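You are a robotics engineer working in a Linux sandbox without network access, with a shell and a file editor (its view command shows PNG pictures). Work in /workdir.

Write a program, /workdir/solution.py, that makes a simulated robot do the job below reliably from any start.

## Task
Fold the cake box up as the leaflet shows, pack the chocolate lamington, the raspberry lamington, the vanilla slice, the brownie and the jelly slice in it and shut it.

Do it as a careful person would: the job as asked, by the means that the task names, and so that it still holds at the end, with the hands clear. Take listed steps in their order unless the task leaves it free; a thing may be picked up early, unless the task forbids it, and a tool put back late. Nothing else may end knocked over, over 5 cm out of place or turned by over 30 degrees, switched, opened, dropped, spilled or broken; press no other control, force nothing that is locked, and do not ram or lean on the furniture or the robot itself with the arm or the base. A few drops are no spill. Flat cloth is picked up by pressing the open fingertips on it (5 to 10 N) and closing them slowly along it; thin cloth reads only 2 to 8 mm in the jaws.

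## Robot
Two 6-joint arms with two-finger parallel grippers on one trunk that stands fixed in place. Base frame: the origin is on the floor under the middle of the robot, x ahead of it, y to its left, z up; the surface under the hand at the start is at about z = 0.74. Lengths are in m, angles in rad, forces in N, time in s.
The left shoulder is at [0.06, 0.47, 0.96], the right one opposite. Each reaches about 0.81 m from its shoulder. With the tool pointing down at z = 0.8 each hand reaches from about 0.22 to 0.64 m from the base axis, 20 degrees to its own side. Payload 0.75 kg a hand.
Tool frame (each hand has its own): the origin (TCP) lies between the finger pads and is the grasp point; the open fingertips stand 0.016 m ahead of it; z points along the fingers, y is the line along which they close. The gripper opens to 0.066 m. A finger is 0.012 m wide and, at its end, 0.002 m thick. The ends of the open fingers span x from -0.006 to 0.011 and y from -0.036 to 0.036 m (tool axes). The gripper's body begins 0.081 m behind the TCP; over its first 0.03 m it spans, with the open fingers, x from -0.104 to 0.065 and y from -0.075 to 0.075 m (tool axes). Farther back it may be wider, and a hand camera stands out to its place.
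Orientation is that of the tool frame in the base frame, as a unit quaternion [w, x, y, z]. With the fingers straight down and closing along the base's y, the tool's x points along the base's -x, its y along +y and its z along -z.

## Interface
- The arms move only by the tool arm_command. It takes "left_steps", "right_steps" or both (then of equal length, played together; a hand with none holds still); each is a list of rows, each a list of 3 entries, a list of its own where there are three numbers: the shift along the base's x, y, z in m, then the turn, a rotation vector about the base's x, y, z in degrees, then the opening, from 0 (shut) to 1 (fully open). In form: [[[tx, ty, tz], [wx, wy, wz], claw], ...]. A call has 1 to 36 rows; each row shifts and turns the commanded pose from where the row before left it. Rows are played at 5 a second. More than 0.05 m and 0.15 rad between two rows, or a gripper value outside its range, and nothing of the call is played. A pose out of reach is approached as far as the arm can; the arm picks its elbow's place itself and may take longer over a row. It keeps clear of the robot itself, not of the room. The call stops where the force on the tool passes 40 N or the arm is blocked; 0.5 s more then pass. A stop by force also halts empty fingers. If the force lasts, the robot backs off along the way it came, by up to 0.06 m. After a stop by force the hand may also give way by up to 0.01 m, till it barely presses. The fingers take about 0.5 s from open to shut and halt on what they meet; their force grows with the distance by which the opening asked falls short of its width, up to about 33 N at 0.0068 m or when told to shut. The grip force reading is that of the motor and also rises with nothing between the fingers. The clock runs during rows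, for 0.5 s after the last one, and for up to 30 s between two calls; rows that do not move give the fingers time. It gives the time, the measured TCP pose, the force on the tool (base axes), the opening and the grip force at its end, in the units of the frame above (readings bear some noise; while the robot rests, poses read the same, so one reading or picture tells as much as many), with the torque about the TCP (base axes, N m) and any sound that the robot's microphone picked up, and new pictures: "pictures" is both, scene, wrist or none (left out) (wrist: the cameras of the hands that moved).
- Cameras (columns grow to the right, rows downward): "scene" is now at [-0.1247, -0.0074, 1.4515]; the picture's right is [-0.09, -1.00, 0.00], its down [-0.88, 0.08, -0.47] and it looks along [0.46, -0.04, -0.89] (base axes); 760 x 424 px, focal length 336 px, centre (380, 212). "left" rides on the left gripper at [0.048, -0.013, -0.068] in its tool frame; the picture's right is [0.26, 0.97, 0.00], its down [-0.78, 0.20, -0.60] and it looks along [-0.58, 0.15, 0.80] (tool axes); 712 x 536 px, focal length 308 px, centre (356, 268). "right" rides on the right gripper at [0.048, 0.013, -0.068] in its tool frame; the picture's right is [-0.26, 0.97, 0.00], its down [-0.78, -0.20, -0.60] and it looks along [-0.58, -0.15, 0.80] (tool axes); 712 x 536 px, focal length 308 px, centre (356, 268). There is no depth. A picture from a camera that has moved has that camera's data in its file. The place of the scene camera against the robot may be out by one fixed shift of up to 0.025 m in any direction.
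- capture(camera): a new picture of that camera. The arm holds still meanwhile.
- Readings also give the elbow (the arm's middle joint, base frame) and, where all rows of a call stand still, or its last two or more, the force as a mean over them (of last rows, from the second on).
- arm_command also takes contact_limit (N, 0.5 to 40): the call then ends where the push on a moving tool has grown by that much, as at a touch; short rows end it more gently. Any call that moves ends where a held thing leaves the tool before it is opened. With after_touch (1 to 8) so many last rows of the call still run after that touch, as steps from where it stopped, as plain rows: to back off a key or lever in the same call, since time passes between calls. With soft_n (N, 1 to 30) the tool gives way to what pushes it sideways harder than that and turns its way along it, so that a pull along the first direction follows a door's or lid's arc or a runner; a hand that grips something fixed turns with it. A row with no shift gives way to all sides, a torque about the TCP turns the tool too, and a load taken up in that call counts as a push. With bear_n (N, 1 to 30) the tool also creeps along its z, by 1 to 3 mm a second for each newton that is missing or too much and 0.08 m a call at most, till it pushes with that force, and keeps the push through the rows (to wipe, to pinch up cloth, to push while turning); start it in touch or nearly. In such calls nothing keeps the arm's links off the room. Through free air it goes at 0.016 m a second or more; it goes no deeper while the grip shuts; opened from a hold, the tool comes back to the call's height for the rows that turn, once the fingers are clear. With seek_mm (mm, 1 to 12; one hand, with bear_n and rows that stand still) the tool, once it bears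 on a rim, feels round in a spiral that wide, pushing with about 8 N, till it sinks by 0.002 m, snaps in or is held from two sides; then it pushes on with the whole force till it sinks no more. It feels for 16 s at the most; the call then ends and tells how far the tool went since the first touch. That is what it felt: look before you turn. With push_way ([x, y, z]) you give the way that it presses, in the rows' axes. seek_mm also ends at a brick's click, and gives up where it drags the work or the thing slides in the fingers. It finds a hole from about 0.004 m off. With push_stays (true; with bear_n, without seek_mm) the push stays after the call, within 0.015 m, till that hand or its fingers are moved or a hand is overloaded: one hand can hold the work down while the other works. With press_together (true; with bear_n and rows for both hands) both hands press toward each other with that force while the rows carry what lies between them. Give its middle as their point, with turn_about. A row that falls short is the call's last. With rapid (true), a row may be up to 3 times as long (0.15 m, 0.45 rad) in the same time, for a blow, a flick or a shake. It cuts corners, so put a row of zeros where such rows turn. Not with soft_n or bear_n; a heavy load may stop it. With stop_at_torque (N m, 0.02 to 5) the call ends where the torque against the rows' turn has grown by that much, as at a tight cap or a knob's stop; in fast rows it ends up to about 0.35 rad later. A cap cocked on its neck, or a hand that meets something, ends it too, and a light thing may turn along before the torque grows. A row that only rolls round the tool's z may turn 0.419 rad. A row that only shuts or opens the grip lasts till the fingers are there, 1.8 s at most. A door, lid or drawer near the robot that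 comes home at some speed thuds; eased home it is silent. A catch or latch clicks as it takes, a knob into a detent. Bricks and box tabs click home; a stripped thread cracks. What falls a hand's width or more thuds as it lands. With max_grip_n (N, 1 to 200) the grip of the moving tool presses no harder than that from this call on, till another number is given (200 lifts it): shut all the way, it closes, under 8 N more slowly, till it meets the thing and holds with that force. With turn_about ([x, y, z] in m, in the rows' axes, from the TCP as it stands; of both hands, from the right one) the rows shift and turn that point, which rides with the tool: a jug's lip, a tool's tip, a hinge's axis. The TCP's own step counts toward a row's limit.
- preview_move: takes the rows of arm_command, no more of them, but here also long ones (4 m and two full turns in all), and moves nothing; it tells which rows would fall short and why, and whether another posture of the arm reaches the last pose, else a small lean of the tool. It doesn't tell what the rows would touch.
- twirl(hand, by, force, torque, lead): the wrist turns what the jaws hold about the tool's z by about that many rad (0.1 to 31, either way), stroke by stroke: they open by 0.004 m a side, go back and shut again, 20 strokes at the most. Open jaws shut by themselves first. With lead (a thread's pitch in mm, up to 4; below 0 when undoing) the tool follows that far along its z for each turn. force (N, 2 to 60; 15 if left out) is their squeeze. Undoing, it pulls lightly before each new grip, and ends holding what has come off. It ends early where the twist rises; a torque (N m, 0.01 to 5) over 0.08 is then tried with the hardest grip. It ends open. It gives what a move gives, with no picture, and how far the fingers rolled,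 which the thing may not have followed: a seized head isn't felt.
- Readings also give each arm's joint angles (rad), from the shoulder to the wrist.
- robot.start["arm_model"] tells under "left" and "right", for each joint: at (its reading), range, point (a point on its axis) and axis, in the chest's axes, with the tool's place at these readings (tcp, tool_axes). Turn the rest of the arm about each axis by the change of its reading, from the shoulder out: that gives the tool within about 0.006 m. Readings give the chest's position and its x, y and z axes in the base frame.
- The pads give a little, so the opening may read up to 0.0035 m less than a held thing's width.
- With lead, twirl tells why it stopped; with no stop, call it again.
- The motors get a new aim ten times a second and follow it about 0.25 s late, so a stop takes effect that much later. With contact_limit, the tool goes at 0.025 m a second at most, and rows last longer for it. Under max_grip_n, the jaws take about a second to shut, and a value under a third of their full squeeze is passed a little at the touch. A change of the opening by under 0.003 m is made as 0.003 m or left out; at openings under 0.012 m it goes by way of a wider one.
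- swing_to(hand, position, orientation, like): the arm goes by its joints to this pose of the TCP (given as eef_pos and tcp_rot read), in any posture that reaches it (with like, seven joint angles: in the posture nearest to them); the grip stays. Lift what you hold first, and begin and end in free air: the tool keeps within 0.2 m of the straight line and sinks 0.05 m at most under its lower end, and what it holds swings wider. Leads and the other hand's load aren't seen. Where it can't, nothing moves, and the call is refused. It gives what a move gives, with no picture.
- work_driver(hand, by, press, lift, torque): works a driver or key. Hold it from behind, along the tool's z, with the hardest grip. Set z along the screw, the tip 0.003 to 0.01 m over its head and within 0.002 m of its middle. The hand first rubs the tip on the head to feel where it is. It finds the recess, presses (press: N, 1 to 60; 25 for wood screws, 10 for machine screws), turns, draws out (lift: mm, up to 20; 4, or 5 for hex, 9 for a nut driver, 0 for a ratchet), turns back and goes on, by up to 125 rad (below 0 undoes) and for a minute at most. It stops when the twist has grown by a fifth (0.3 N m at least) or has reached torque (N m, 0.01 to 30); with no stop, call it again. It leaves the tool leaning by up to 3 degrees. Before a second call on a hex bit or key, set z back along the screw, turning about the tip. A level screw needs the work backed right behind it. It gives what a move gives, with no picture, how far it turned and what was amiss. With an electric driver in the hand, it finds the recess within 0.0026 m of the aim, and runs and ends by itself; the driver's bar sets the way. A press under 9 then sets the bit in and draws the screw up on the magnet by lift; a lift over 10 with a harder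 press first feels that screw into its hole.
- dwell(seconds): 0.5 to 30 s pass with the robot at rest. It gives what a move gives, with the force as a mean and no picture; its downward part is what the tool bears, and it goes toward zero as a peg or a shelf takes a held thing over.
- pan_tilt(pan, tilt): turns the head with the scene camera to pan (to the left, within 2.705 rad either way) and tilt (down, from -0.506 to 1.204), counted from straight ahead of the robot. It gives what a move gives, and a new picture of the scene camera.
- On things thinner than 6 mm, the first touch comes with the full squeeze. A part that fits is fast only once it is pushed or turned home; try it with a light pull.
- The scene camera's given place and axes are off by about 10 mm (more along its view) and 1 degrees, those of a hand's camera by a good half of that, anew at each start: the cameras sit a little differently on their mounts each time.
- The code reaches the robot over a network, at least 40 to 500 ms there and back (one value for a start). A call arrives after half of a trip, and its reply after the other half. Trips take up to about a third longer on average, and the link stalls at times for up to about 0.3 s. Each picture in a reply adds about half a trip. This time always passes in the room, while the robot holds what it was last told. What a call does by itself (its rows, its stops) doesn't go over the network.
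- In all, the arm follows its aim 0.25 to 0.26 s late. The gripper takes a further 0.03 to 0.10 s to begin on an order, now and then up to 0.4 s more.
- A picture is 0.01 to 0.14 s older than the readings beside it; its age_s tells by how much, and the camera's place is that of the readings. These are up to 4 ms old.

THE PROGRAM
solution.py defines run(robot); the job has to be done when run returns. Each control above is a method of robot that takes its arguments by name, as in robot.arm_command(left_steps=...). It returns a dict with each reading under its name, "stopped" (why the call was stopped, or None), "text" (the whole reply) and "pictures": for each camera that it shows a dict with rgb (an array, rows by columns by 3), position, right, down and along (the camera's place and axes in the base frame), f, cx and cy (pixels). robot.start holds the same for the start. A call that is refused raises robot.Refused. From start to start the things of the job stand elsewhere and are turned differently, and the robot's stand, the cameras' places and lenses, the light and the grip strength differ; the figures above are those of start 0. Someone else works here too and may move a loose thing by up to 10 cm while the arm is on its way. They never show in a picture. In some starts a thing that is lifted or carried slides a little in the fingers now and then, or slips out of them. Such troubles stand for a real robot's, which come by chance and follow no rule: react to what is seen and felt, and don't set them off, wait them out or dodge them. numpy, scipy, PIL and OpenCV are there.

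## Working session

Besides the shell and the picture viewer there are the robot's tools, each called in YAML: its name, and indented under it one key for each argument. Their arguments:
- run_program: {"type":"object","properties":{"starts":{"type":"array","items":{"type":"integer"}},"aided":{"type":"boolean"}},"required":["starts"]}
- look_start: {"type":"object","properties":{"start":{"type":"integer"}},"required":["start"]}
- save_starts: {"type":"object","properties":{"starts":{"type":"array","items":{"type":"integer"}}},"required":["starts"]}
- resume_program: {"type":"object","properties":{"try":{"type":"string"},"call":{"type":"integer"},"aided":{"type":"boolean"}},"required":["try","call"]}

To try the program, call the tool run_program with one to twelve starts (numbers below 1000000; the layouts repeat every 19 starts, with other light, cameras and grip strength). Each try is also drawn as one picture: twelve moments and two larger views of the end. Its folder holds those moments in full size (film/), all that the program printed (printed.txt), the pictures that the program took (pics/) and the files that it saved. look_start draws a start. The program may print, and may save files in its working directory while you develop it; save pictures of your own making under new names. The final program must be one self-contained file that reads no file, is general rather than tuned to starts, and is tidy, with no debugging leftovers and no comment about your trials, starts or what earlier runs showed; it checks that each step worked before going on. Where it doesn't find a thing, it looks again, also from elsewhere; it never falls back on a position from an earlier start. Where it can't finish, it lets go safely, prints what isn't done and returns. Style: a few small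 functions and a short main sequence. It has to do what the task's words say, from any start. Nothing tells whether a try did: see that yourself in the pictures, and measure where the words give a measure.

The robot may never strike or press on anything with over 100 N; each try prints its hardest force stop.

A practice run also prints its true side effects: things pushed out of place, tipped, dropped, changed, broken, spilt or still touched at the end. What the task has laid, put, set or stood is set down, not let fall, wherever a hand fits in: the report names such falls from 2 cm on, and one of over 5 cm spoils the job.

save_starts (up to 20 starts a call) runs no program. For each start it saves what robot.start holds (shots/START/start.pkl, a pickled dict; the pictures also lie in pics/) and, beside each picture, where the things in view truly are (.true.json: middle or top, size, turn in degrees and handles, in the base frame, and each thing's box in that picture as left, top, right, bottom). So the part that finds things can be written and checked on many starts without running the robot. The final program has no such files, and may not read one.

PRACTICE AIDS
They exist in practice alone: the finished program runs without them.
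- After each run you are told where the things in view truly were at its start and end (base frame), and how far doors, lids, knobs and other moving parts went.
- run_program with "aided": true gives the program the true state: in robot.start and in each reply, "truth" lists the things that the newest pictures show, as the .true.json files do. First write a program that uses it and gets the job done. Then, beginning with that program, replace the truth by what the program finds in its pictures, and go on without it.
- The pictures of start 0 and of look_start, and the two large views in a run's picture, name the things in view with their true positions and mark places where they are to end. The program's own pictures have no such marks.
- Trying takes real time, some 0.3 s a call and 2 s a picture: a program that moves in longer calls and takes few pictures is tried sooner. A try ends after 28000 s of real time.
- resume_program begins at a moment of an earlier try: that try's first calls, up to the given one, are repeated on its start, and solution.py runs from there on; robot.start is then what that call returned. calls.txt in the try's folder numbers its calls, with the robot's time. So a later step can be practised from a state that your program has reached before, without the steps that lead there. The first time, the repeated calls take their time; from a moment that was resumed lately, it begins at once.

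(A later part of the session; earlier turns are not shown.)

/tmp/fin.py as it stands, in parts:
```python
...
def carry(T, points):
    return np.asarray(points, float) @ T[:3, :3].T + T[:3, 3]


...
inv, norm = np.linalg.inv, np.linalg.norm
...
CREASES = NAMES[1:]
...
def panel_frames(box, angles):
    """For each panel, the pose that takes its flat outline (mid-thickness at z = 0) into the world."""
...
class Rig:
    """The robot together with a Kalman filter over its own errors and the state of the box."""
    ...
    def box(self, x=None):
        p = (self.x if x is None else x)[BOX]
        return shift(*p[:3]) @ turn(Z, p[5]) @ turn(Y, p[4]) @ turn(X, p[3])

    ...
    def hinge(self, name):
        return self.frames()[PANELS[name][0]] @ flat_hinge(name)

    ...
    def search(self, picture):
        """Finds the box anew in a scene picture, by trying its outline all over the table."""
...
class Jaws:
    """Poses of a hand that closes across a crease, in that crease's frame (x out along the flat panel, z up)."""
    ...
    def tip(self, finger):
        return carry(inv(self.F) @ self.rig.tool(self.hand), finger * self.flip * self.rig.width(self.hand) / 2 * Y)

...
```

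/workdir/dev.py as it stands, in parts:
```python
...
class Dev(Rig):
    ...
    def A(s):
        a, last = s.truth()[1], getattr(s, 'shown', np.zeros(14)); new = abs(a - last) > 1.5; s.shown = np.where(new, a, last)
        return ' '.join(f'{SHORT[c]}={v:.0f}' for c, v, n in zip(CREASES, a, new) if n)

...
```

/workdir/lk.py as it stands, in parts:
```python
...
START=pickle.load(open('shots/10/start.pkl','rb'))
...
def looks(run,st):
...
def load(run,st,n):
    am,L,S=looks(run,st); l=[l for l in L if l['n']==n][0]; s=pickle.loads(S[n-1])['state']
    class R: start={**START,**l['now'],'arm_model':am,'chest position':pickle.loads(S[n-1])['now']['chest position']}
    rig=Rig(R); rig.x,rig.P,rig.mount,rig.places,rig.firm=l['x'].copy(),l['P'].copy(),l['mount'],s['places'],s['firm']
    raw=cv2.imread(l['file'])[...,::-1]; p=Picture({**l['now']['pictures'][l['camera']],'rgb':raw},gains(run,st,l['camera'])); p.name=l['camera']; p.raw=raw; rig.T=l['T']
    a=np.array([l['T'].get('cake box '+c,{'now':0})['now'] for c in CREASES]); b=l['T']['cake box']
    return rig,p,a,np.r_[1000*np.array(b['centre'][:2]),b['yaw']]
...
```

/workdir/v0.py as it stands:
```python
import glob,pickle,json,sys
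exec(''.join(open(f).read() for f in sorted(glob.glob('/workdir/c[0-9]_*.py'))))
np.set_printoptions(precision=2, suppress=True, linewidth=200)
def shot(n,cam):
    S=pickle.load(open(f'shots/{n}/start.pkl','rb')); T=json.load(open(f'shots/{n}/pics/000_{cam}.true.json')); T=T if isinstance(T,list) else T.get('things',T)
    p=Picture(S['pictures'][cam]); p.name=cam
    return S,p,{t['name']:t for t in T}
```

```bash
cd /workdir && cat > w8.py <<'EOF'
from lk import *
import re
def tab(run,st,a,b):
    S=pickle.load(open(f'runs/{run:03d}_start{st}/states.pkl','rb')); out=[]; y0=None
    for n in range(a,b+1):
        if n not in S: continue
        s=pickle.loads(S[n]); T=s['T']; A=np.array([T.get('cake box '+c,{'now':0})['now'] for c in CREASES]); bb=T['cake box']
        class R: start={**START,**s['now']}
        if y0 is None: am=looks(run,st)[0]
        R.start['arm_model']=am
        rig=Rig(R); rig.x=s['state']['x']; h=Jaws(rig,lambda: rig.hinge('front wall'),camera_side=(-1,0,0))
        d=carry(inv(rig.box()),1000*(np.array(bb['centre'])-[0,0,.74]))[1]; y0=d if y0 is None else y0
        e=carry(panel_frames(np.eye(4),A)['inner wall'],(0,-205.5,-1.5)); t=carry(inv(rig.box())@h.F,h.tip(-1))
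        out.append(f"s{d-y0:.0f} {A[6]:.0f}/{A[7]:.0f}/{A[8]:.0f} t{t[1]-e[1]-d+y0:.0f},{t[2]-e[2]:.0f}")
        if n==a: head=f'{A[0]:.0f},{A[1]:.0f} ears {A[2]:.0f},{A[3]:.0f}'
    print(st,head,' | '.join(out))
for run in (77,70):
  for d in sorted(glob.glob(f'runs/{run:03d}_start*')):
    st=int(d.split('start')[1]); t=open(d+'/log.txt').read(); m=re.search(r'lock\s+\[(\d+)\]',t)
    if m: n=int(m[1]); tab(run,st,n,n+6)
EOF
python3 w8.py
```

```text
1024 77,80 ears 79,80 s0 52/38/2 t-17,-5 | s0 50/58/6 t-6,-6 | s-0 67/55/5 t-10,-11 | s1 80/55/5 t-14,-10 | s11 86/54/6 t-15,-9 | s20 92/55/6 t-16,-7 | s39 92/56/7 t-16,-7
1030 77,79 ears 79,79 s0 52/38/1 t-16,-6 | s0 52/62/7 t-8,-9 | s9 68/51/4 t-13,-18 | s33 69/46/3 t-14,-24 | s58 67/43/2 t-14,-29 | s83 64/42/2 t-13,-34 | s104 61/41/2 t-9,-34
1037 80,82 ears 80,82 s0 52/39/2 t-16,-5 | s0 52/61/6 t-7,-7 | s0 69/56/5 t-11,-11 | s8 79/56/5 t-14,-11 | s14 87/56/6 t-16,-10 | s24 92/57/7 t-16,-8 | s41 92/58/8 t-15,-7
1042 79,84 ears 79,83 s0 52/39/2 t-16,-4 | s0 54/56/5 t-6,-8 | s-0 67/58/5 t-10,-11 | s1 81/59/5 t-12,-9 | s11 86/59/6 t-13,-8 | s21 91/59/7 t-14,-7 | s39 91/59/9 t-13,-6
1052 79,81 ears 79,81 s0 53/38/2 t-17,-6 | s1 52/58/6 t-7,-8 | s1 67/58/6 t-10,-11 | s3 79/56/6 t-13,-11 | s11 88/56/6 t-15,-9 | s22 92/56/8 t-16,-8 | s40 92/57/8 t-15,-7
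1062 80,79 ears 80,79 s0 51/39/2 t-17,-6 | s2 53/57/5 t-9,-9 | s2 65/59/5 t-11,-12 | s4 78/60/5 t-15,-10 | s10 87/60/6 t-16,-8 | s20 92/60/7 t-16,-7 | s39 92/60/8 t-16,-6
1064 77,78 ears 79,78 s0 48/39/2 t-19,-6 | s0 48/59/5 t-8,-7 | s3 61/62/6 t-12,-12 | s5 73/64/6 t-16,-10 | s11 84/62/7 t-17,-8 | s22 90/62/7 t-16,-6 | s43 90/61/7 t-16,-7
1072 80,81 ears 80,80 s0 52/41/2 t-16,-4 | s0 52/62/6 t-6,-6 | s-0 69/58/5 t-10,-9 | s5 80/59/5 t-13,-9 | s16 85/58/6 t-14,-7 | s23 91/59/6 t-13,-5 | s38 92/60/7 t-12,-4
1096 80,83 ears 80,82 s0 52/40/1 t-16,-4 | s0 53/57/5 t-5,-6 | s0 66/58/5 t-9,-9 | s1 80/58/5 t-12,-8 | s9 87/58/6 t-12,-7 | s20 92/58/8 t-14,-6 | s37 91/58/10 t-14,-6
38 79,81 ears 79,80 s0 52/41/1 t-12,-5 | s1 52/60/5 t-4,-7 | s2 66/60/5 t-9,-10 | s6 76/60/5 t-11,-9 | s12 85/60/6 t-12,-8 | s22 91/60/6 t-13,-6 | s36 92/61/7 t-12,-6
49 79,81 ears 80,81 s0 52/38/1 t-16,-6 | s1 51/61/6 t-7,-8 | s1 67/60/6 t-11,-11 | s2 80/60/6 t-14,-9 | s10 88/59/6 t-14,-8 | s22 92/58/8 t-14,-6 | s39 92/60/9 t-14,-6
55 78,81 ears 79,81 s0 52/40/1 t-14,-7 | s0 54/61/6 t-7,-9 | s1 71/57/5 t-13,-12 | s7 80/57/5 t-15,-12 | s15 87/57/6 t-17,-10 | s26 92/58/6 t-17,-8 | s42 92/58/7 t-16,-7
13 79,82 ears 79,82 s0 52/39/1 t-17,-7 | s0 53/60/6 t-9,-10 | s0 69/58/6 t-13,-13 | s4 81/56/5 t-17,-12 | s11 90/56/6 t-18,-10 | s25 92/56/12 t-19,-8 | s42 92/57/11 t-18,-8
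2 78,81 ears 79,80 s0 50/39/2 t-15,-6 | s0 49/63/6 t-8,-9 | s1 66/62/6 t-13,-12 | s2 78/62/6 t-15,-10 | s12 86/61/7 t-16,-8 | s22 92/61/7 t-16,-6 | s38 92/61/8 t-14,-5
39 81,82 ears 81,81 s0 52/40/2 t-10,-5 | s1 53/62/6 t-5,-8 | s2 70/59/5 t-11,-12 | s8 81/59/5 t-15,-11 | s15 88/59/6 t-16,-9 | s23 92/60/8 t-17,-7 | s39 92/61/8 t-15,-6
42 75,81 ears 79,80 s0 44/41/2 t3,-3 | s1 47/65/8 t3,-5 | s2 69/57/6 t-6,-13 | s6 78/58/5 t-9,-12 | s12 86/57/6 t-11,-10 | s23 92/57/6 t-11,-9 | s39 92/58/7 t-11,-8
43 79,83 ears 79,82 s0 52/42/2 t-15,-6 | s0 54/62/5 t-7,-8 | s1 69/62/5 t-11,-10 | s5 78/62/5 t-12,-9 | s13 85/62/6 t-13,-7 | s20 91/62/6 t-13,-6 | s37 92/62/7 t-12,-5
44 77,82 ears 78,81 s0 52/40/2 t-17,-6 | s1 53/58/5 t-8,-9 | s2 66/60/5 t-12,-11 | s4 78/60/5 t-14,-10 | s11 86/60/6 t-15,-8 | s21 92/60/7 t-15,-7 | s39 92/60/8 t-14,-6
45 78,81 ears 79,81 s0 52/38/1 t-16,-6 | s-0 52/59/6 t-7,-8 | s1 69/56/6 t-12,-12 | s5 81/56/5 t-16,-11 | s10 91/56/6 t-17,-9 | s23 92/58/8 t-16,-7 | s40 92/59/8 t-15,-6
46 77,80 ears 78,80 s0 52/41/1 t-14,-7 | s1 54/60/5 t-8,-9 | s2 70/59/5 t-14,-12 | s13 78/58/5 t-17,-13 | s20 86/58/5 t-18,-11 | s28 92/59/6 t-19,-8 | s43 92/60/8 t-17,-7
49 79,81 ears 79,80 s0 52/40/1 t-17,-6 | s0 52/63/6 t-7,-9 | s2 65/61/6 t-11,-11 | s3 78/61/6 t-13,-9 | s11 88/60/6 t-15,-8 | s22 92/60/9 t-15,-6 | s38 92/61/9 t-14,-6
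54 78,81 ears 78,80 s0 52/41/1 t-11,-6 | s0 54/63/6 t-7,-8 | s1 68/65/6 t-12,-9 | s3 80/62/6 t-14,-8 | s12 86/61/6 t-14,-7 | s21 92/61/7 t-14,-6 | s38 92/62/7 t-13,-5
55 79,82 ears 79,81 s0 52/42/1 t-17,-2 | s0 53/63/5 t-6,-6 | s1 68/60/5 t-11,-9 | s6 78/60/5 t-13,-9 | s14 86/60/6 t-14,-7 | s22 91/61/6 t-14,-5 | s38 91/61/6 t-11,-5
```

```bash
cd /workdir; ls; cat c5_front.py
```

```text
a.png
b.png
c1_geo.py
c2_pic.py
c3_rig.py
c3_room.py
c4_fold.py
c5_front.py
c6_lid.py
c7_cake.py
c8_shut.py
c9_main.py
cl.sh
cols.pkl
dev.py
e1.py
e2.py
ed.py
exp.py
exp2.py
exp_full.py
exp_keep.py
f.sh
fin.py
k1.py
k2.py
k3.py
k4.py
k5.py
kin.py
last.sh
lk.py
maps.py
mk.py
mk.sh
mont.py
o1.txt
o2.txt
old
ortho.py
p0.py
p1.py
p2.py
p3.py
p4.py
p5.py
pics
pinch.py
r.sh
runs
s1.py
s2.py
s3.py
shots
sim.py
solution.py
start0
stp.py
stq.py
sv.py
t1.py
t10.py
t11.py
t12.py
t13.py
t2.py
t3.py
t4.py
t5.py
t6.py
t7.py
t8.py
t9.py
v0.py
v1.py
v2.py
v3.py
v4.py
v5.py
v6.py
v7.py
v8.py
v9.py
vis.py
w1.py
w2.py
w3.py
w4.py
w5.py
w6.py
w7.py
w8.py
xlib.py
xlib2.py


# ---------------------------------------------------------------- the front and the back

def fold_ear(rig, ear, end=138, hold=20):
    """Works the jaws like a compass: one fingertip pins the box down, the other sweeps the ear in."""
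    sx, sy = np.sign(PANELS[ear][1])

    def at(angle, flip, push=0., off=0., up=0.):
        """The sweeping tip stands at this angle from the ear's flat place."""
        r, z = np.interp(angle, (0, 130, 150), (28, 31, 31)), np.interp(angle, (30, 80, 130), (8, 12, 27))
        pin, tip = (carry(rig.box(), (sx * (91.5 + off - v), sy * (93 + u), z + up))
                    for u, v, z in ((12, 63, 3), (r * cos(angle), r * sin(angle), z)))
        y = flip * (tip - pin) / norm(tip - pin)
        x = np.cross(Z, y) / norm(y[:2])
        lean = turn(Y, -flip * sx * sy * np.interp(angle, (90, 130), (24, 8)))
        return pose(np.c_[x, y, np.cross(x, y)], (pin + tip) / 2 + Z) @ lean, min(66, norm(tip - pin)), -push * Z

    angles = np.linspace(-4, end, 14)
    flip, = arrange(rig, near(385, 350 - 20 * sy), ('left', {flip: [at(a, flip)[0] for a in angles[::4]] for flip in (1, -1)}))
    approach(rig, at(-4, flip, 0, 22, 80)[0])
    rig.settle('left', *at(-4, flip, 0, 22, 55)[:2], tolerance=2)
    rig.settle('left', *at(-4, flip, 0, 10, 10)[:2], tries=1)
    rig.move('left', at(-4, flip, 0, 0, 6), at(-4, flip), mm=4)
    newtons = rig.press('left', *at(-4, flip)[:2], 22)
    say('ear', rig.st('left'), end='')
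    for i in range(0, 14, 5):
        rig.move('left', *[at(a, flip, newtons) for a in angles[i:i + 5]])
        say(rig.st('left'), end='')
    rig.wait(hold)
    rig.move('left', *[at(a, flip, newtons / 2) for a in np.linspace(end, 48, 7)], at(48, flip, up=75))
    rig.judge(*[{ear: angle} for angle in (83, 70, 55, 38, 20, 0)])


def put_in_ear(rig, ear):
    """Folds a front ear, after folding its side again if that has sagged."""
    side = PANELS[ear][0]
    if rig.angle(side) < 73 and rig.angle(ear) < 25:
        put_up_side(rig, side)
    fold_ear(rig, ear)


def tip_over(rig, wall, end=87, hold=25, newtons=25):
    """Bends a flat wall up: holds the box by the top corner of a side and tips it over onto that wall."""
    sy = np.sign(PANELS[wall][1][1])
    corner = carry(inv(rig.hinge(wall)) @ rig.frames()['left side'], (-135.5, 85 * sy, 0))
    grasp = shift(*corner) @ turn(Y, -33) @ turn(Z, 180) @ DOWN

    def at(angle, push=0.):
        F = rig.hinge(wall)
        return F @ turn(Y, angle) @ grasp, 0, push * (.25 * sin(3 * min(angle, 60)) * F[:3, 0] - Z)

    arrange(rig, near(400 - 10 * sy, 350 - 20 * sy), ('left', {0: [at(a)[0] for a in np.linspace(0, end, 5)]}))
    take(rig, inv(rig.box()) @ at(0)[0])
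    say('tip', rig.st('left'), end='')
    rig.move('left', at(7), at(14))
    say(rig.st('left'), end='')
    push = rig.press('left', at(14)[0], 0, newtons)
    say(f'push {push:.0f}', rig.st('left'), end='')
    way = [at(a, push * np.interp(a, (35, 70), (1, .5))) for a in np.linspace(14, end, 13)]
    for i in range(0, 12, 3):
        rig.move('left', *way[i:i + 4], degrees=6)
        say(rig.st('left'), end='')
    rig.wait(hold)
    rig.move('left', *[at(a, 4 * a / end) for a in np.linspace(end, 0, 13)[1:]], degrees=8)
    say(rig.st('left'), end='')
    rig.grip('left', 30)
    rig.move('left', (rig.tool('left') @ shift(z=-60), 30), (rig.tool('left') @ shift(z=-80), 66))
    rig.judge(*[{wall: angle} for angle in ((50, 35, 18, 0) if sy < 0 else (26, 13, 0, 40))])


ROLL = ('front wall', 'wall top', 'inner wall')
LOCKED = {'front wall': 90, 'wall top': 79, 'inner wall': 101,
          'right side': 89, 'left side': 90, 'right front ear': 90, 'left front ear': 90}


def crease_top(rig, low=44, end=-37, hold=20):
    """Takes the front wall's rim between the fingertips, with the inner wall deep in the jaws, and bends the wall top over."""
    hand = Jaws(rig, lambda: rig.hinge('front wall'), camera_side=(-1, 0, 0))

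    def at(wall, lean, back=-2., push=0., jaws=0.):
        x, z = 53 * cos(wall) + back * sin(lean), 1.5 + 53 * sin(wall) + back * cos(lean)
        return *hand.at(x, z, lean, jaws), -push * Z

    start = rig.angle('front wall')
    arrange(rig, near(385, 370), ('left', {0: [at(start, 90 - start)[0], at(low, end)[0], hand.at(-72, 66, 8, finger=-1)[0]]}))
    approach(rig, at(start, 90 - start, 85)[0])
    start = rig.angle('front wall')
    rig.settle('left', *at(start, 90 - start, 66, jaws=30)[:2])
    rig.settle('left', *at(start, 90 - start, jaws=30)[:2])
    rig.grip('left', 0, 14)
    say('top', rig.st('left'), end='')
    for way in np.linspace((start, 90 - start, -2, 2), (low, end, 4, 5), 15).reshape(3, 5, 4):
        rig.move('left', *[at(*a) for a in way], degrees=7)
        say(rig.st('left'), end='')
    rig.wait(hold)
    rig.move('left', *[at(*a) for a in np.linspace((low, end, 4), (start, -10, 4), 7)[1:]], degrees=7)
    say(rig.st('left'), end='')
    rig.grip('left', 40)
    hand.leave(80)
    rig.judge(*[dict(zip(ROLL, (start + 2, angle, 1))) for angle in (37, 20, 0, 52)])


def roll_over(rig, hand, slide=33):
    """Rolls the inner wall over the ears and down, with the other finger behind the front wall.

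    The inner finger's back takes the wall's edge along. It overshoots, so that the box slides and the front wall stands up.
    """
    def rolling(slope):
        along, lean = np.interp(slope, (45, 90), (39, 45)), 14 * cos(slope)
        x, z = -7 - along * cos(slope) - 1.5 * sin(slope), 54.5 - along * sin(slope) + 1.5 * cos(slope)
        jaws = min(66, (1.5 + 12 * cos(slope) ** 2 - x) / cos(lean))
        return *hand.at(x - slide, z, lean, jaws, -1), 8 * (-Z * np.clip(1.6 - slope / 45, 0, 1) + (.3 - slope / 110) * ahead)

    def edge():
        return carry(inv(hand.F) @ rig.frames()['inner wall'], (0, -205.5, -1.5))[::2]

    approach(rig, hand.at(*edge() + (25, 24), -22, finger=-1)[0])
    ahead, first, level = rig.box()[:3, 1], np.r_[edge() + (13, -6), -22], np.array([-39 - slide, 66, 8])
    rig.settle('left', *hand.at(*first + [4, 0, 0], finger=-1))
    say('lock', rig.st('left'), end='')
    for u in np.linspace(0, 1, 7)[1:]:
        rig.move('left', (*hand.at(*first + np.array([u, min(1, 1.15 * u), u]) * (level - first), finger=-1), 2 * ahead - 3 * Z), mm=6)
    say(rig.st('left'), end='')
    for slope in (6, -12, 12, -6, 15, 30, 45, 60, 75, 90):
        rig.move('left', rolling(slope), mm=5)
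        say(rig.st('left'), end='')


def work_tabs(rig, hand):
    """Works the tabs along the floor by easing and shutting the jaws, and leans on them so that they dip into their slots.

    Lets go before the hand stands up again, which would lift them out. Gives where the inner wall is, if they got there.
    """
    rig.grip('left', 0)
    for _ in range(12):
        if not rig.clicked and rig.width('left') > 11.5:
            rig.grip('left', rig.width('left') + 6)
            rig.grip('left', 0)
            say(rig.st('left'), end='')
    arrived = 7 < rig.width('left') < 14
    for lean in (-11, -17, -22, -26):
        if not rig.clicked:
            hand.step(z=np.clip(9 - rig.force('left')[2], -3, 3) * -rig.give('left'), lean=lean - hand.lean(), degrees=3)
            say('rock', rig.st('left'), end='')
    wall = carry(hand.F, hand.tip(-1) + 1.5 * X) if arrived else None
    rig.grip('left', rig.width('left') + 14)
    rig.move('left', hand.at(hand.tip(0)[0], 18, 0, rig.jaws['left']))
    rig.grip('left', 66)
    hand.leave(65)
    return wall


def press_top(rig, wall):
    """Presses the tabs down into their slots, with both fingertips on the inner wall."""
    ways = [pose(rig.box()[:3, :3], (*wall[:2], 57)) @ turn(Z, yaw) @ DOWN for yaw in (90, -90)]
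    goal = max(ways, key=lambda T: rig.margin('left', [T]))
    rig.travel('left', shift(z=30) @ goal, height=90)
    rig.settle('left', shift(z=7) @ goal, 66)
    for newtons in (24, 32):
        if not rig.clicked or newtons < 30:
            rig.press('left', goal, 66, newtons)
            rig.wait(1)
            say('press', rig.st('left'), end='')
    rig.move('left', (shift(z=40) @ goal, 66))


def lock_front(rig):
    hand, rest = Jaws(rig, lambda: rig.hinge('front wall'), camera_side=(-1, 0, 0)), [rig.angle(name) for name in ROLL]
    rolled_in = rig.angle('front wall') > 80 and rig.angle('inner wall') > 80
    if sum(rest) > 150 and not rolled_in:
        raise Failed('the front wall has sprung out of its slots')
    arrange(rig, near(385, 370), ('left', {0: [hand.at(*at, finger=-1)[0] for at in ((50, 100, -22), (-72, 66, 8), (-42, 10, 0))]}))
    if rolled_in:
        take(rig, inv(rig.box()) @ hand.at(-7, 19)[0], 44)
    else:
        roll_over(rig, hand)
    wall = work_tabs(rig, hand)
    if wall is not None:
        press_top(rig, wall)
    rig.disturbed(15, 3, shift(*rig.box()[:3, 1] * 12 * (not rolled_in)))
    if rig.clicked:
        rig.firm = tuple(LOCKED)
        for name, angle in LOCKED.items():
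            rig.expect(name, angle, .7)
        rig.judge({})
    else:
        rig.judge(*[dict(zip(ROLL, angles)) for angles in ((55, 52, 57), (90, 72, 107), (70, 60, 80), (55, 45, 30), rest)])


def square(rig, side):
    """Pinches a side that has sagged outward upright again."""
    x = 93 * np.sign(PANELS[side][1][0])
    take(rig, max((shift(x, 0, 34) @ turn(Z, yaw) @ DOWN for yaw in (90, -90)), key=lambda T: rig.margin('left', [rig.box() @ T])), 44)
    rig.move('left', (rig.tool('left'), 30), (shift(z=60) @ rig.tool('left'), 30))
    rig.judge({side: 84})
```

```bash
cd /workdir; cat c9_main.py; cat c4_fold.py
```

```text
# ---------------------------------------------------------------- the job

def locate(rig):
    """Finds the box and the cakes with the hands out of the way, turning the head if they don't show."""
    rig.park('right')
    rig.park('left')
    for pan in (None, .2, -.2, 0.):
        if pan is not None:
            rig.call('pan_tilt', pan=pan, tilt=1.05)
        picture = rig.capture('scene')
        rig.search(picture)
        rig.note(picture)
        if rig.agreement(picture) > .75 and find_board(rig, picture):
            rig.views = rig.views[:1] + [picture]
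            return inspect(rig)
    raise Failed('the box or the board is not to be seen')


def ensure(rig, what, done, action, *arguments, tries=4):
    """Repeats an action till its result is seen."""
    astray = False
    for left in range(tries, -1, -1):
        try:
            if astray:
                locate(rig)
            astray = False
            if done():
                return
            if left:
                say('\nSTEP', action.__name__, arguments, rig.spy.n)
                action(rig, *arguments)
        except Astray:
            say('ASTRAY')
            astray = True
    raise Failed(what)


def bend(rig, crease, least, action, *arguments):
    ensure(rig, f'the {crease} is not folded', lambda: rig.angle(crease) >= least, action, *arguments)


def fold_sides(rig):
    for side in ('right side', 'left side'):
        bend(rig, side, 77, put_up_side, side)


def fold_front(rig):
    for ear in ('right front ear', 'left front ear'):
        bend(rig, ear, 70, put_in_ear, ear)
    bend(rig, 'front wall', 40, tip_over, 'front wall', 87, 25)
    for side in ('right side', 'left side'):
        if rig.angle(side) < 79:
            bend(rig, side, 76, square, side)
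    bend(rig, 'wall top', 25, crease_top)
    ensure(rig, 'the front wall is not locked', lambda: rig.firm, lock_front)


def fold_back(rig):
    for ear in ('right back ear', 'left back ear'):
        bend(rig, ear, 72, fold_ear, ear)
    bend(rig, 'back wall', 18, tip_over, 'back wall', 84, 0)
    for flap, least in (('right lid wing', 84), ('lid flap', 44), ('left lid wing', 84)):
        bend(rig, flap, least, fold_flap, flap)


def begin(rig):
    rig.x[BOX][:2] = 420, 250
    rig.views = [rig.capture('scene')]
    ensure(rig, 'the box is not to be seen', lambda: 'left' in rig.mount, locate)


def fill(rig):
    ensure(rig, 'the cakes are not to be seen', lambda: all(name in rig.places for name in SLOTS), make_ready)
    ensure(rig, 'a cake is not packed', lambda: all(packed(rig, name) for name in SLOTS), pack_next, tries=24)


def close(rig):
    ensure(rig, 'the lid is not shut', lambda: opening(rig) < 3, shut)
    rig.park('right')
    rig.park('left')


def let_go(rig, hand):
    """Sets down a cake that the hand may hold, opens it and takes it out of the way."""
    try:
        if rig.jaws[hand] == 0 and rig.width(hand) > 25:
            rig.move(hand, (shift(z=15 - rig.tool(hand)[2, 3]) @ rig.tool(hand), 0), mm=5, contact_limit=12)
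        rig.grip(hand, 66)
        rig.park(hand)
    except (Failed, rig.robot.Refused):
        print(f'The {hand} hand could not be taken away.')


def run(robot):
    rig = Rig(robot)
    try:
        for step in (begin, fold_sides, fold_front, fold_back, fill, close):
            step(rig)
    except (Failed, robot.Refused) as reason:
        print(f'Not done: {reason}, so the cakes are not all in a shut box.')
        for hand in OFFSET:
            let_go(rig, hand)


# ---------------------------------------------------------------- folding with one hand

class Jaws:
    """Poses of a hand that closes across a crease, in that crease's frame (x out along the flat panel, z up)."""

    def __init__(self, rig, frame, hand='left', camera_side=(-1, 1, 0), skew=0.):
        self.rig, self.frame, self.hand = rig, frame, hand
        self.flip, self.skew = np.sign(self.F[:3, 1] @ camera_side), skew

    @property
    def F(self):
        return self.frame()

    def at(self, x, z, lean=0., jaws=66., finger=0, y=0.):
        """Waypoint with the outer (1) or inner (-1) fingertip, or their middle (0), at x, y, z; the hand leans outward."""
        T = self.F @ shift(x, y, z) @ turn(Y, lean) @ shift(-finger * jaws / 2, 0, 4.5 * abs(sin(self.skew)))
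        return T @ turn(X, self.skew) @ turn(Z, -90 * self.flip) @ DOWN, jaws

    def tip(self, finger):
        return carry(inv(self.F) @ self.rig.tool(self.hand), finger * self.flip * self.rig.width(self.hand) / 2 * Y)

    def lean(self):
        z = (inv(self.F) @ self.rig.tool(self.hand))[:3, 2]
        return np.degrees(np.arctan2(-z[0], -z[2]))

    def torque(self):
        return self.F[:3, 1] @ self.rig.now[self.hand + '_wrist_torque']

    def swept(self, x, z, lean, about, degrees):
        """The hand's poses, from where it is, as it shifts and leans about a point."""
        F, here = self.F, self.rig.tool(self.hand)
        about = self.tip(0) if about is None else np.asarray(about, float)
        return [F @ shift(x * u, 0, z * u) @ turn(Y, lean * u, about) @ inv(F) @ here
                for u in np.linspace(0, 1, int(abs(lean) / degrees - .01) + 2)]

    def step(self, x=0., z=0., lean=0., about=None, degrees=6., **options):
        """Shifts and leans the hand's aim, so that a push that it exerts is kept."""
        rig, hand = self.rig, self.hand
        way = [rig.arms[hand].forward(q)[0] for q in rig.solve(hand, self.swept(x, z, lean, about, degrees))]
        aim = nudge(rig.aim[hand], -rig.trim[hand])
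        return rig.play({hand: [(nudge(aim, gap(way[0], T)), rig.jaws[hand]) for T in way[1:]]}, degrees=8, **options)

    def go(self, x=0., z=0., lean=0., about=None, degrees=6., **options):
        """Shifts and leans the hand from where it is."""
        jaws = self.rig.jaws[self.hand]
        return self.rig.move(self.hand, *[(T, jaws) for T in self.swept(x, z, lean, about, degrees)[1:]], degrees=8, **options)

    def leave(self, mm=70.):
        """Draws the hand back along its fingers."""
        return self.go(mm * sin(self.lean()), mm * cos(self.lean()), mm=15)


def inward(rig, hand):
    """Which way along a crease the middle of the box lies."""
    return np.sign(carry(inv(hand.F), rig.box()[:3, 3])[1])


def pinch_ear(rig, ear):
    """Raises a flat ear a little: one fingertip holds the side down, the other lifts the ear's end by friction."""
    hand = Jaws(rig, lambda: rig.hinge(ear))
    y = 4 * inward(rig, hand)
    approach(rig, hand.at(64, 50, 5.5, finger=1, y=y)[0])
    rig.settle('left', *hand.at(62, 9, 5.5, finger=1, y=y))
    rig.look('left')
    rig.settle('left', *hand.at(60.5, 3.5, 5.5, finger=1, y=y))
    rig.press('left', *hand.at(60.5, 0, 5.5, finger=1, y=y), 26)
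    least = hand.torque()
    say('pinch', rig.st('left', hand.F, hand.flip), f'L{hand.lean():.1f} T{least:.2f}', end='')
    for n in range(12):
        hand.step(lean=-(1.5 if n == 0 else .5))
        least = min(least, hand.torque())
        if hand.torque() > least + .45:
            break
    say(' n', n, rig.st('left', hand.F, hand.flip), f'L{hand.lean():.1f} T{hand.torque():.2f}')
    rig.grip('left', 0, 8)
    say(rig.st('left', hand.F, hand.flip), end='')
    hand.step(lean=.8 * rig.angle(ear) - 43, about=hand.tip(-1), degrees=6)
    say(rig.st('left', hand.F, hand.flip), end='')
    rig.grip('left', 66)
    hand.go(z=50, lean=30)
    rig.judge(*[{ear: angle} for angle in (18, 0, 30)])


def raise_side(rig, side, ear, skew, tilt=54):
    """Takes the raised ear edge to edge and bends the side up by it."""
    hand = Jaws(rig, lambda: rig.hinge(side), skew=skew)
    e = rig.angle(ear)
    y = (93 + 38 * cos(e)) * np.sign((inv(hand.F) @ rig.hinge(ear))[1, 3])
    approach(rig, hand.at(27, 45, y=y)[0], 50)
    rig.settle('left', *hand.at(27, 21, y=y))
    for z in max(5., 38 * sin(e) - 5) - np.array([0, 1.5, 3]):
        rig.settle('left', *hand.at(27, z, y=y), .7)
        say('edge', rig.st('left', hand.F), end='')
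        rig.grip('left', 0, 25)
        say(rig.st('left', hand.F), end='')
        if rig.width('left') > 40:
            break
        rig.move('left', hand.at(27, z + 12, jaws=0, y=y), hand.at(27, z + 12, y=y))
    else:
        return rig.judge(*[{ear: angle} for angle in (0, 7, 14)])
    hand.go(z=4, lean=-tilt, about=(0, 0, 0))
    say(rig.st('left', hand.F), end='')
    rig.wait(5)
    hand.go(z=3, lean=.5 * tilt, about=(0, 0, 0))
    say(rig.st('left', hand.F), end='')
    held = rig.width('left') > 40
    rig.grip('left', 58)
    hand.leave(50)
    rig.expect(side, 26, 1)
    rig.judge(*[{}] if held else [{side: angle, ear: e} for angle in (26, 12, 0, 40)])


def forked(hand, length, depth, angle, lean=None, jaws=0., out=0., back=0.):
    """Waypoint at which a panel at this angle has its edge so deep on the outer finger, and the jaws shut on it."""
    lean = min(12, 87 - angle) if lean is None else lean
    up, across, normal = (np.array([sin(a), cos(a)]) for a in (lean, lean + 90, -angle))
    edge = length * np.array([cos(angle), sin(angle)]) - 1.5 * normal
    tip = edge + (back - depth) * up + (out - .095 * depth) * across
    width = (3 + (edge - tip) @ normal) / sin(angle + lean)
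    return hand.at(*tip, lean, jaws or width, 1)[0], jaws


def fork(rig, hand, length, depth, start, end, hold):
    """Draws a panel whose edge lies on the outer finger into the jaws, bends it over and lets it come back."""
    rig.move('left', *[forked(hand, length, depth, a) for a in np.linspace(start, end, 18)], degrees=6, max_grip_n=200)
    say(rig.st('left', hand.F, hand.flip), end='')
    rig.wait(hold)
    rest = set_after(end - 4, hold)
    rig.move('left', *[forked(hand, length, depth, a, 87 - a) for a in np.linspace(end, rest, 10)[1:]], degrees=7)
    say(rig.st('left', hand.F, hand.flip), end='')
    return rest


def fold_side(rig, side, skew, end=144, hold=30):
    """Catches the edge of a side that stands a little off the table, and folds it."""
    hand = Jaws(rig, lambda: rig.hinge(side), skew=skew)
    approach(rig, forked(hand, 53, 0, rig.angle(side), 12, 66, 8, 28)[0], 50)
    start = rig.angle(side)
    depth = min(30, (53 * sin(start) - .5) / cos(12))
    jaws = min(66, depth / np.tan(np.radians(start + 12)) + 26)
    rig.settle('left', *forked(hand, 53, depth, start, 12, jaws, 6, depth + 8))
    rig.settle('left', *forked(hand, 53, depth, start, 12, jaws, 5, 2), tries=1)
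    rig.settle('left', *forked(hand, 53, depth, start, 12, jaws), tries=1)
    say(f'fold d{depth:.0f}', rig.st('left', hand.F, hand.flip), end='')
    rig.move('left', forked(hand, 53, depth, start, 12, jaws - 20), forked(hand, 53, depth, start), mm=3)
    say(rig.st('left', hand.F, hand.flip), end='')
    fork(rig, hand, 53, depth, start, end, hold)
    rig.grip('left', 36)
    hand.leave(depth + 30)
    rig.judge(*[{side: angle} for angle in (82, 66, 48, start)])


def put_up_side(rig, side):
    """Takes a side on toward upright from wherever it stands. A skewed hand keeps the wrist from straightening."""
    hands = {skew: Jaws(rig, lambda: rig.hinge(side), skew=skew) for skew in (0, 10, -10, 18, -18)}
    ears = [name for name in CREASES if PANELS[name][0] == side]
    ears = [max(ears, key=rig.angle)] if max(map(rig.angle, ears)) > 7 else ears

    def raising(ear, hand):
        across, y = Jaws(rig, lambda: rig.hinge(ear)), 130 * np.sign((inv(hand.F) @ rig.hinge(ear))[1, 3])
        way = [across.at(28, 0, 6), across.at(18, 21, -40)] + [hand.at(27 * cos(a), 5 + 27 * sin(a), -a, y=y) for a in (0, 25, 36, 45, 54)]
        return [waypoint[0] for waypoint in way]

    tasks = [{skew: [forked(hand, 53, 24, a)[0] for a in (26, 75, 100, 112, 124, 134, 144)] for skew, hand in hands.items()}]
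    if rig.angle(side) < 17:
        tasks.append({(ear, skew): raising(ear, hand) for skew, hand in hands.items() for ear in ears})
    cost = near(345 if 'right' in side else 420, 320, heading(rig.box()[:3, 0]))
    skew, *start = arrange(rig, cost, *[('left', task) for task in tasks])
    for ear, slant in start:
        for _ in range(2):
            if rig.angle(ear) < 11:
                pinch_ear(rig, ear)
        if rig.angle(ear) >= 6:
            raise_side(rig, side, ear, slant)
    if rig.angle(side) >= 17:
        fold_side(rig, side, skew)
```

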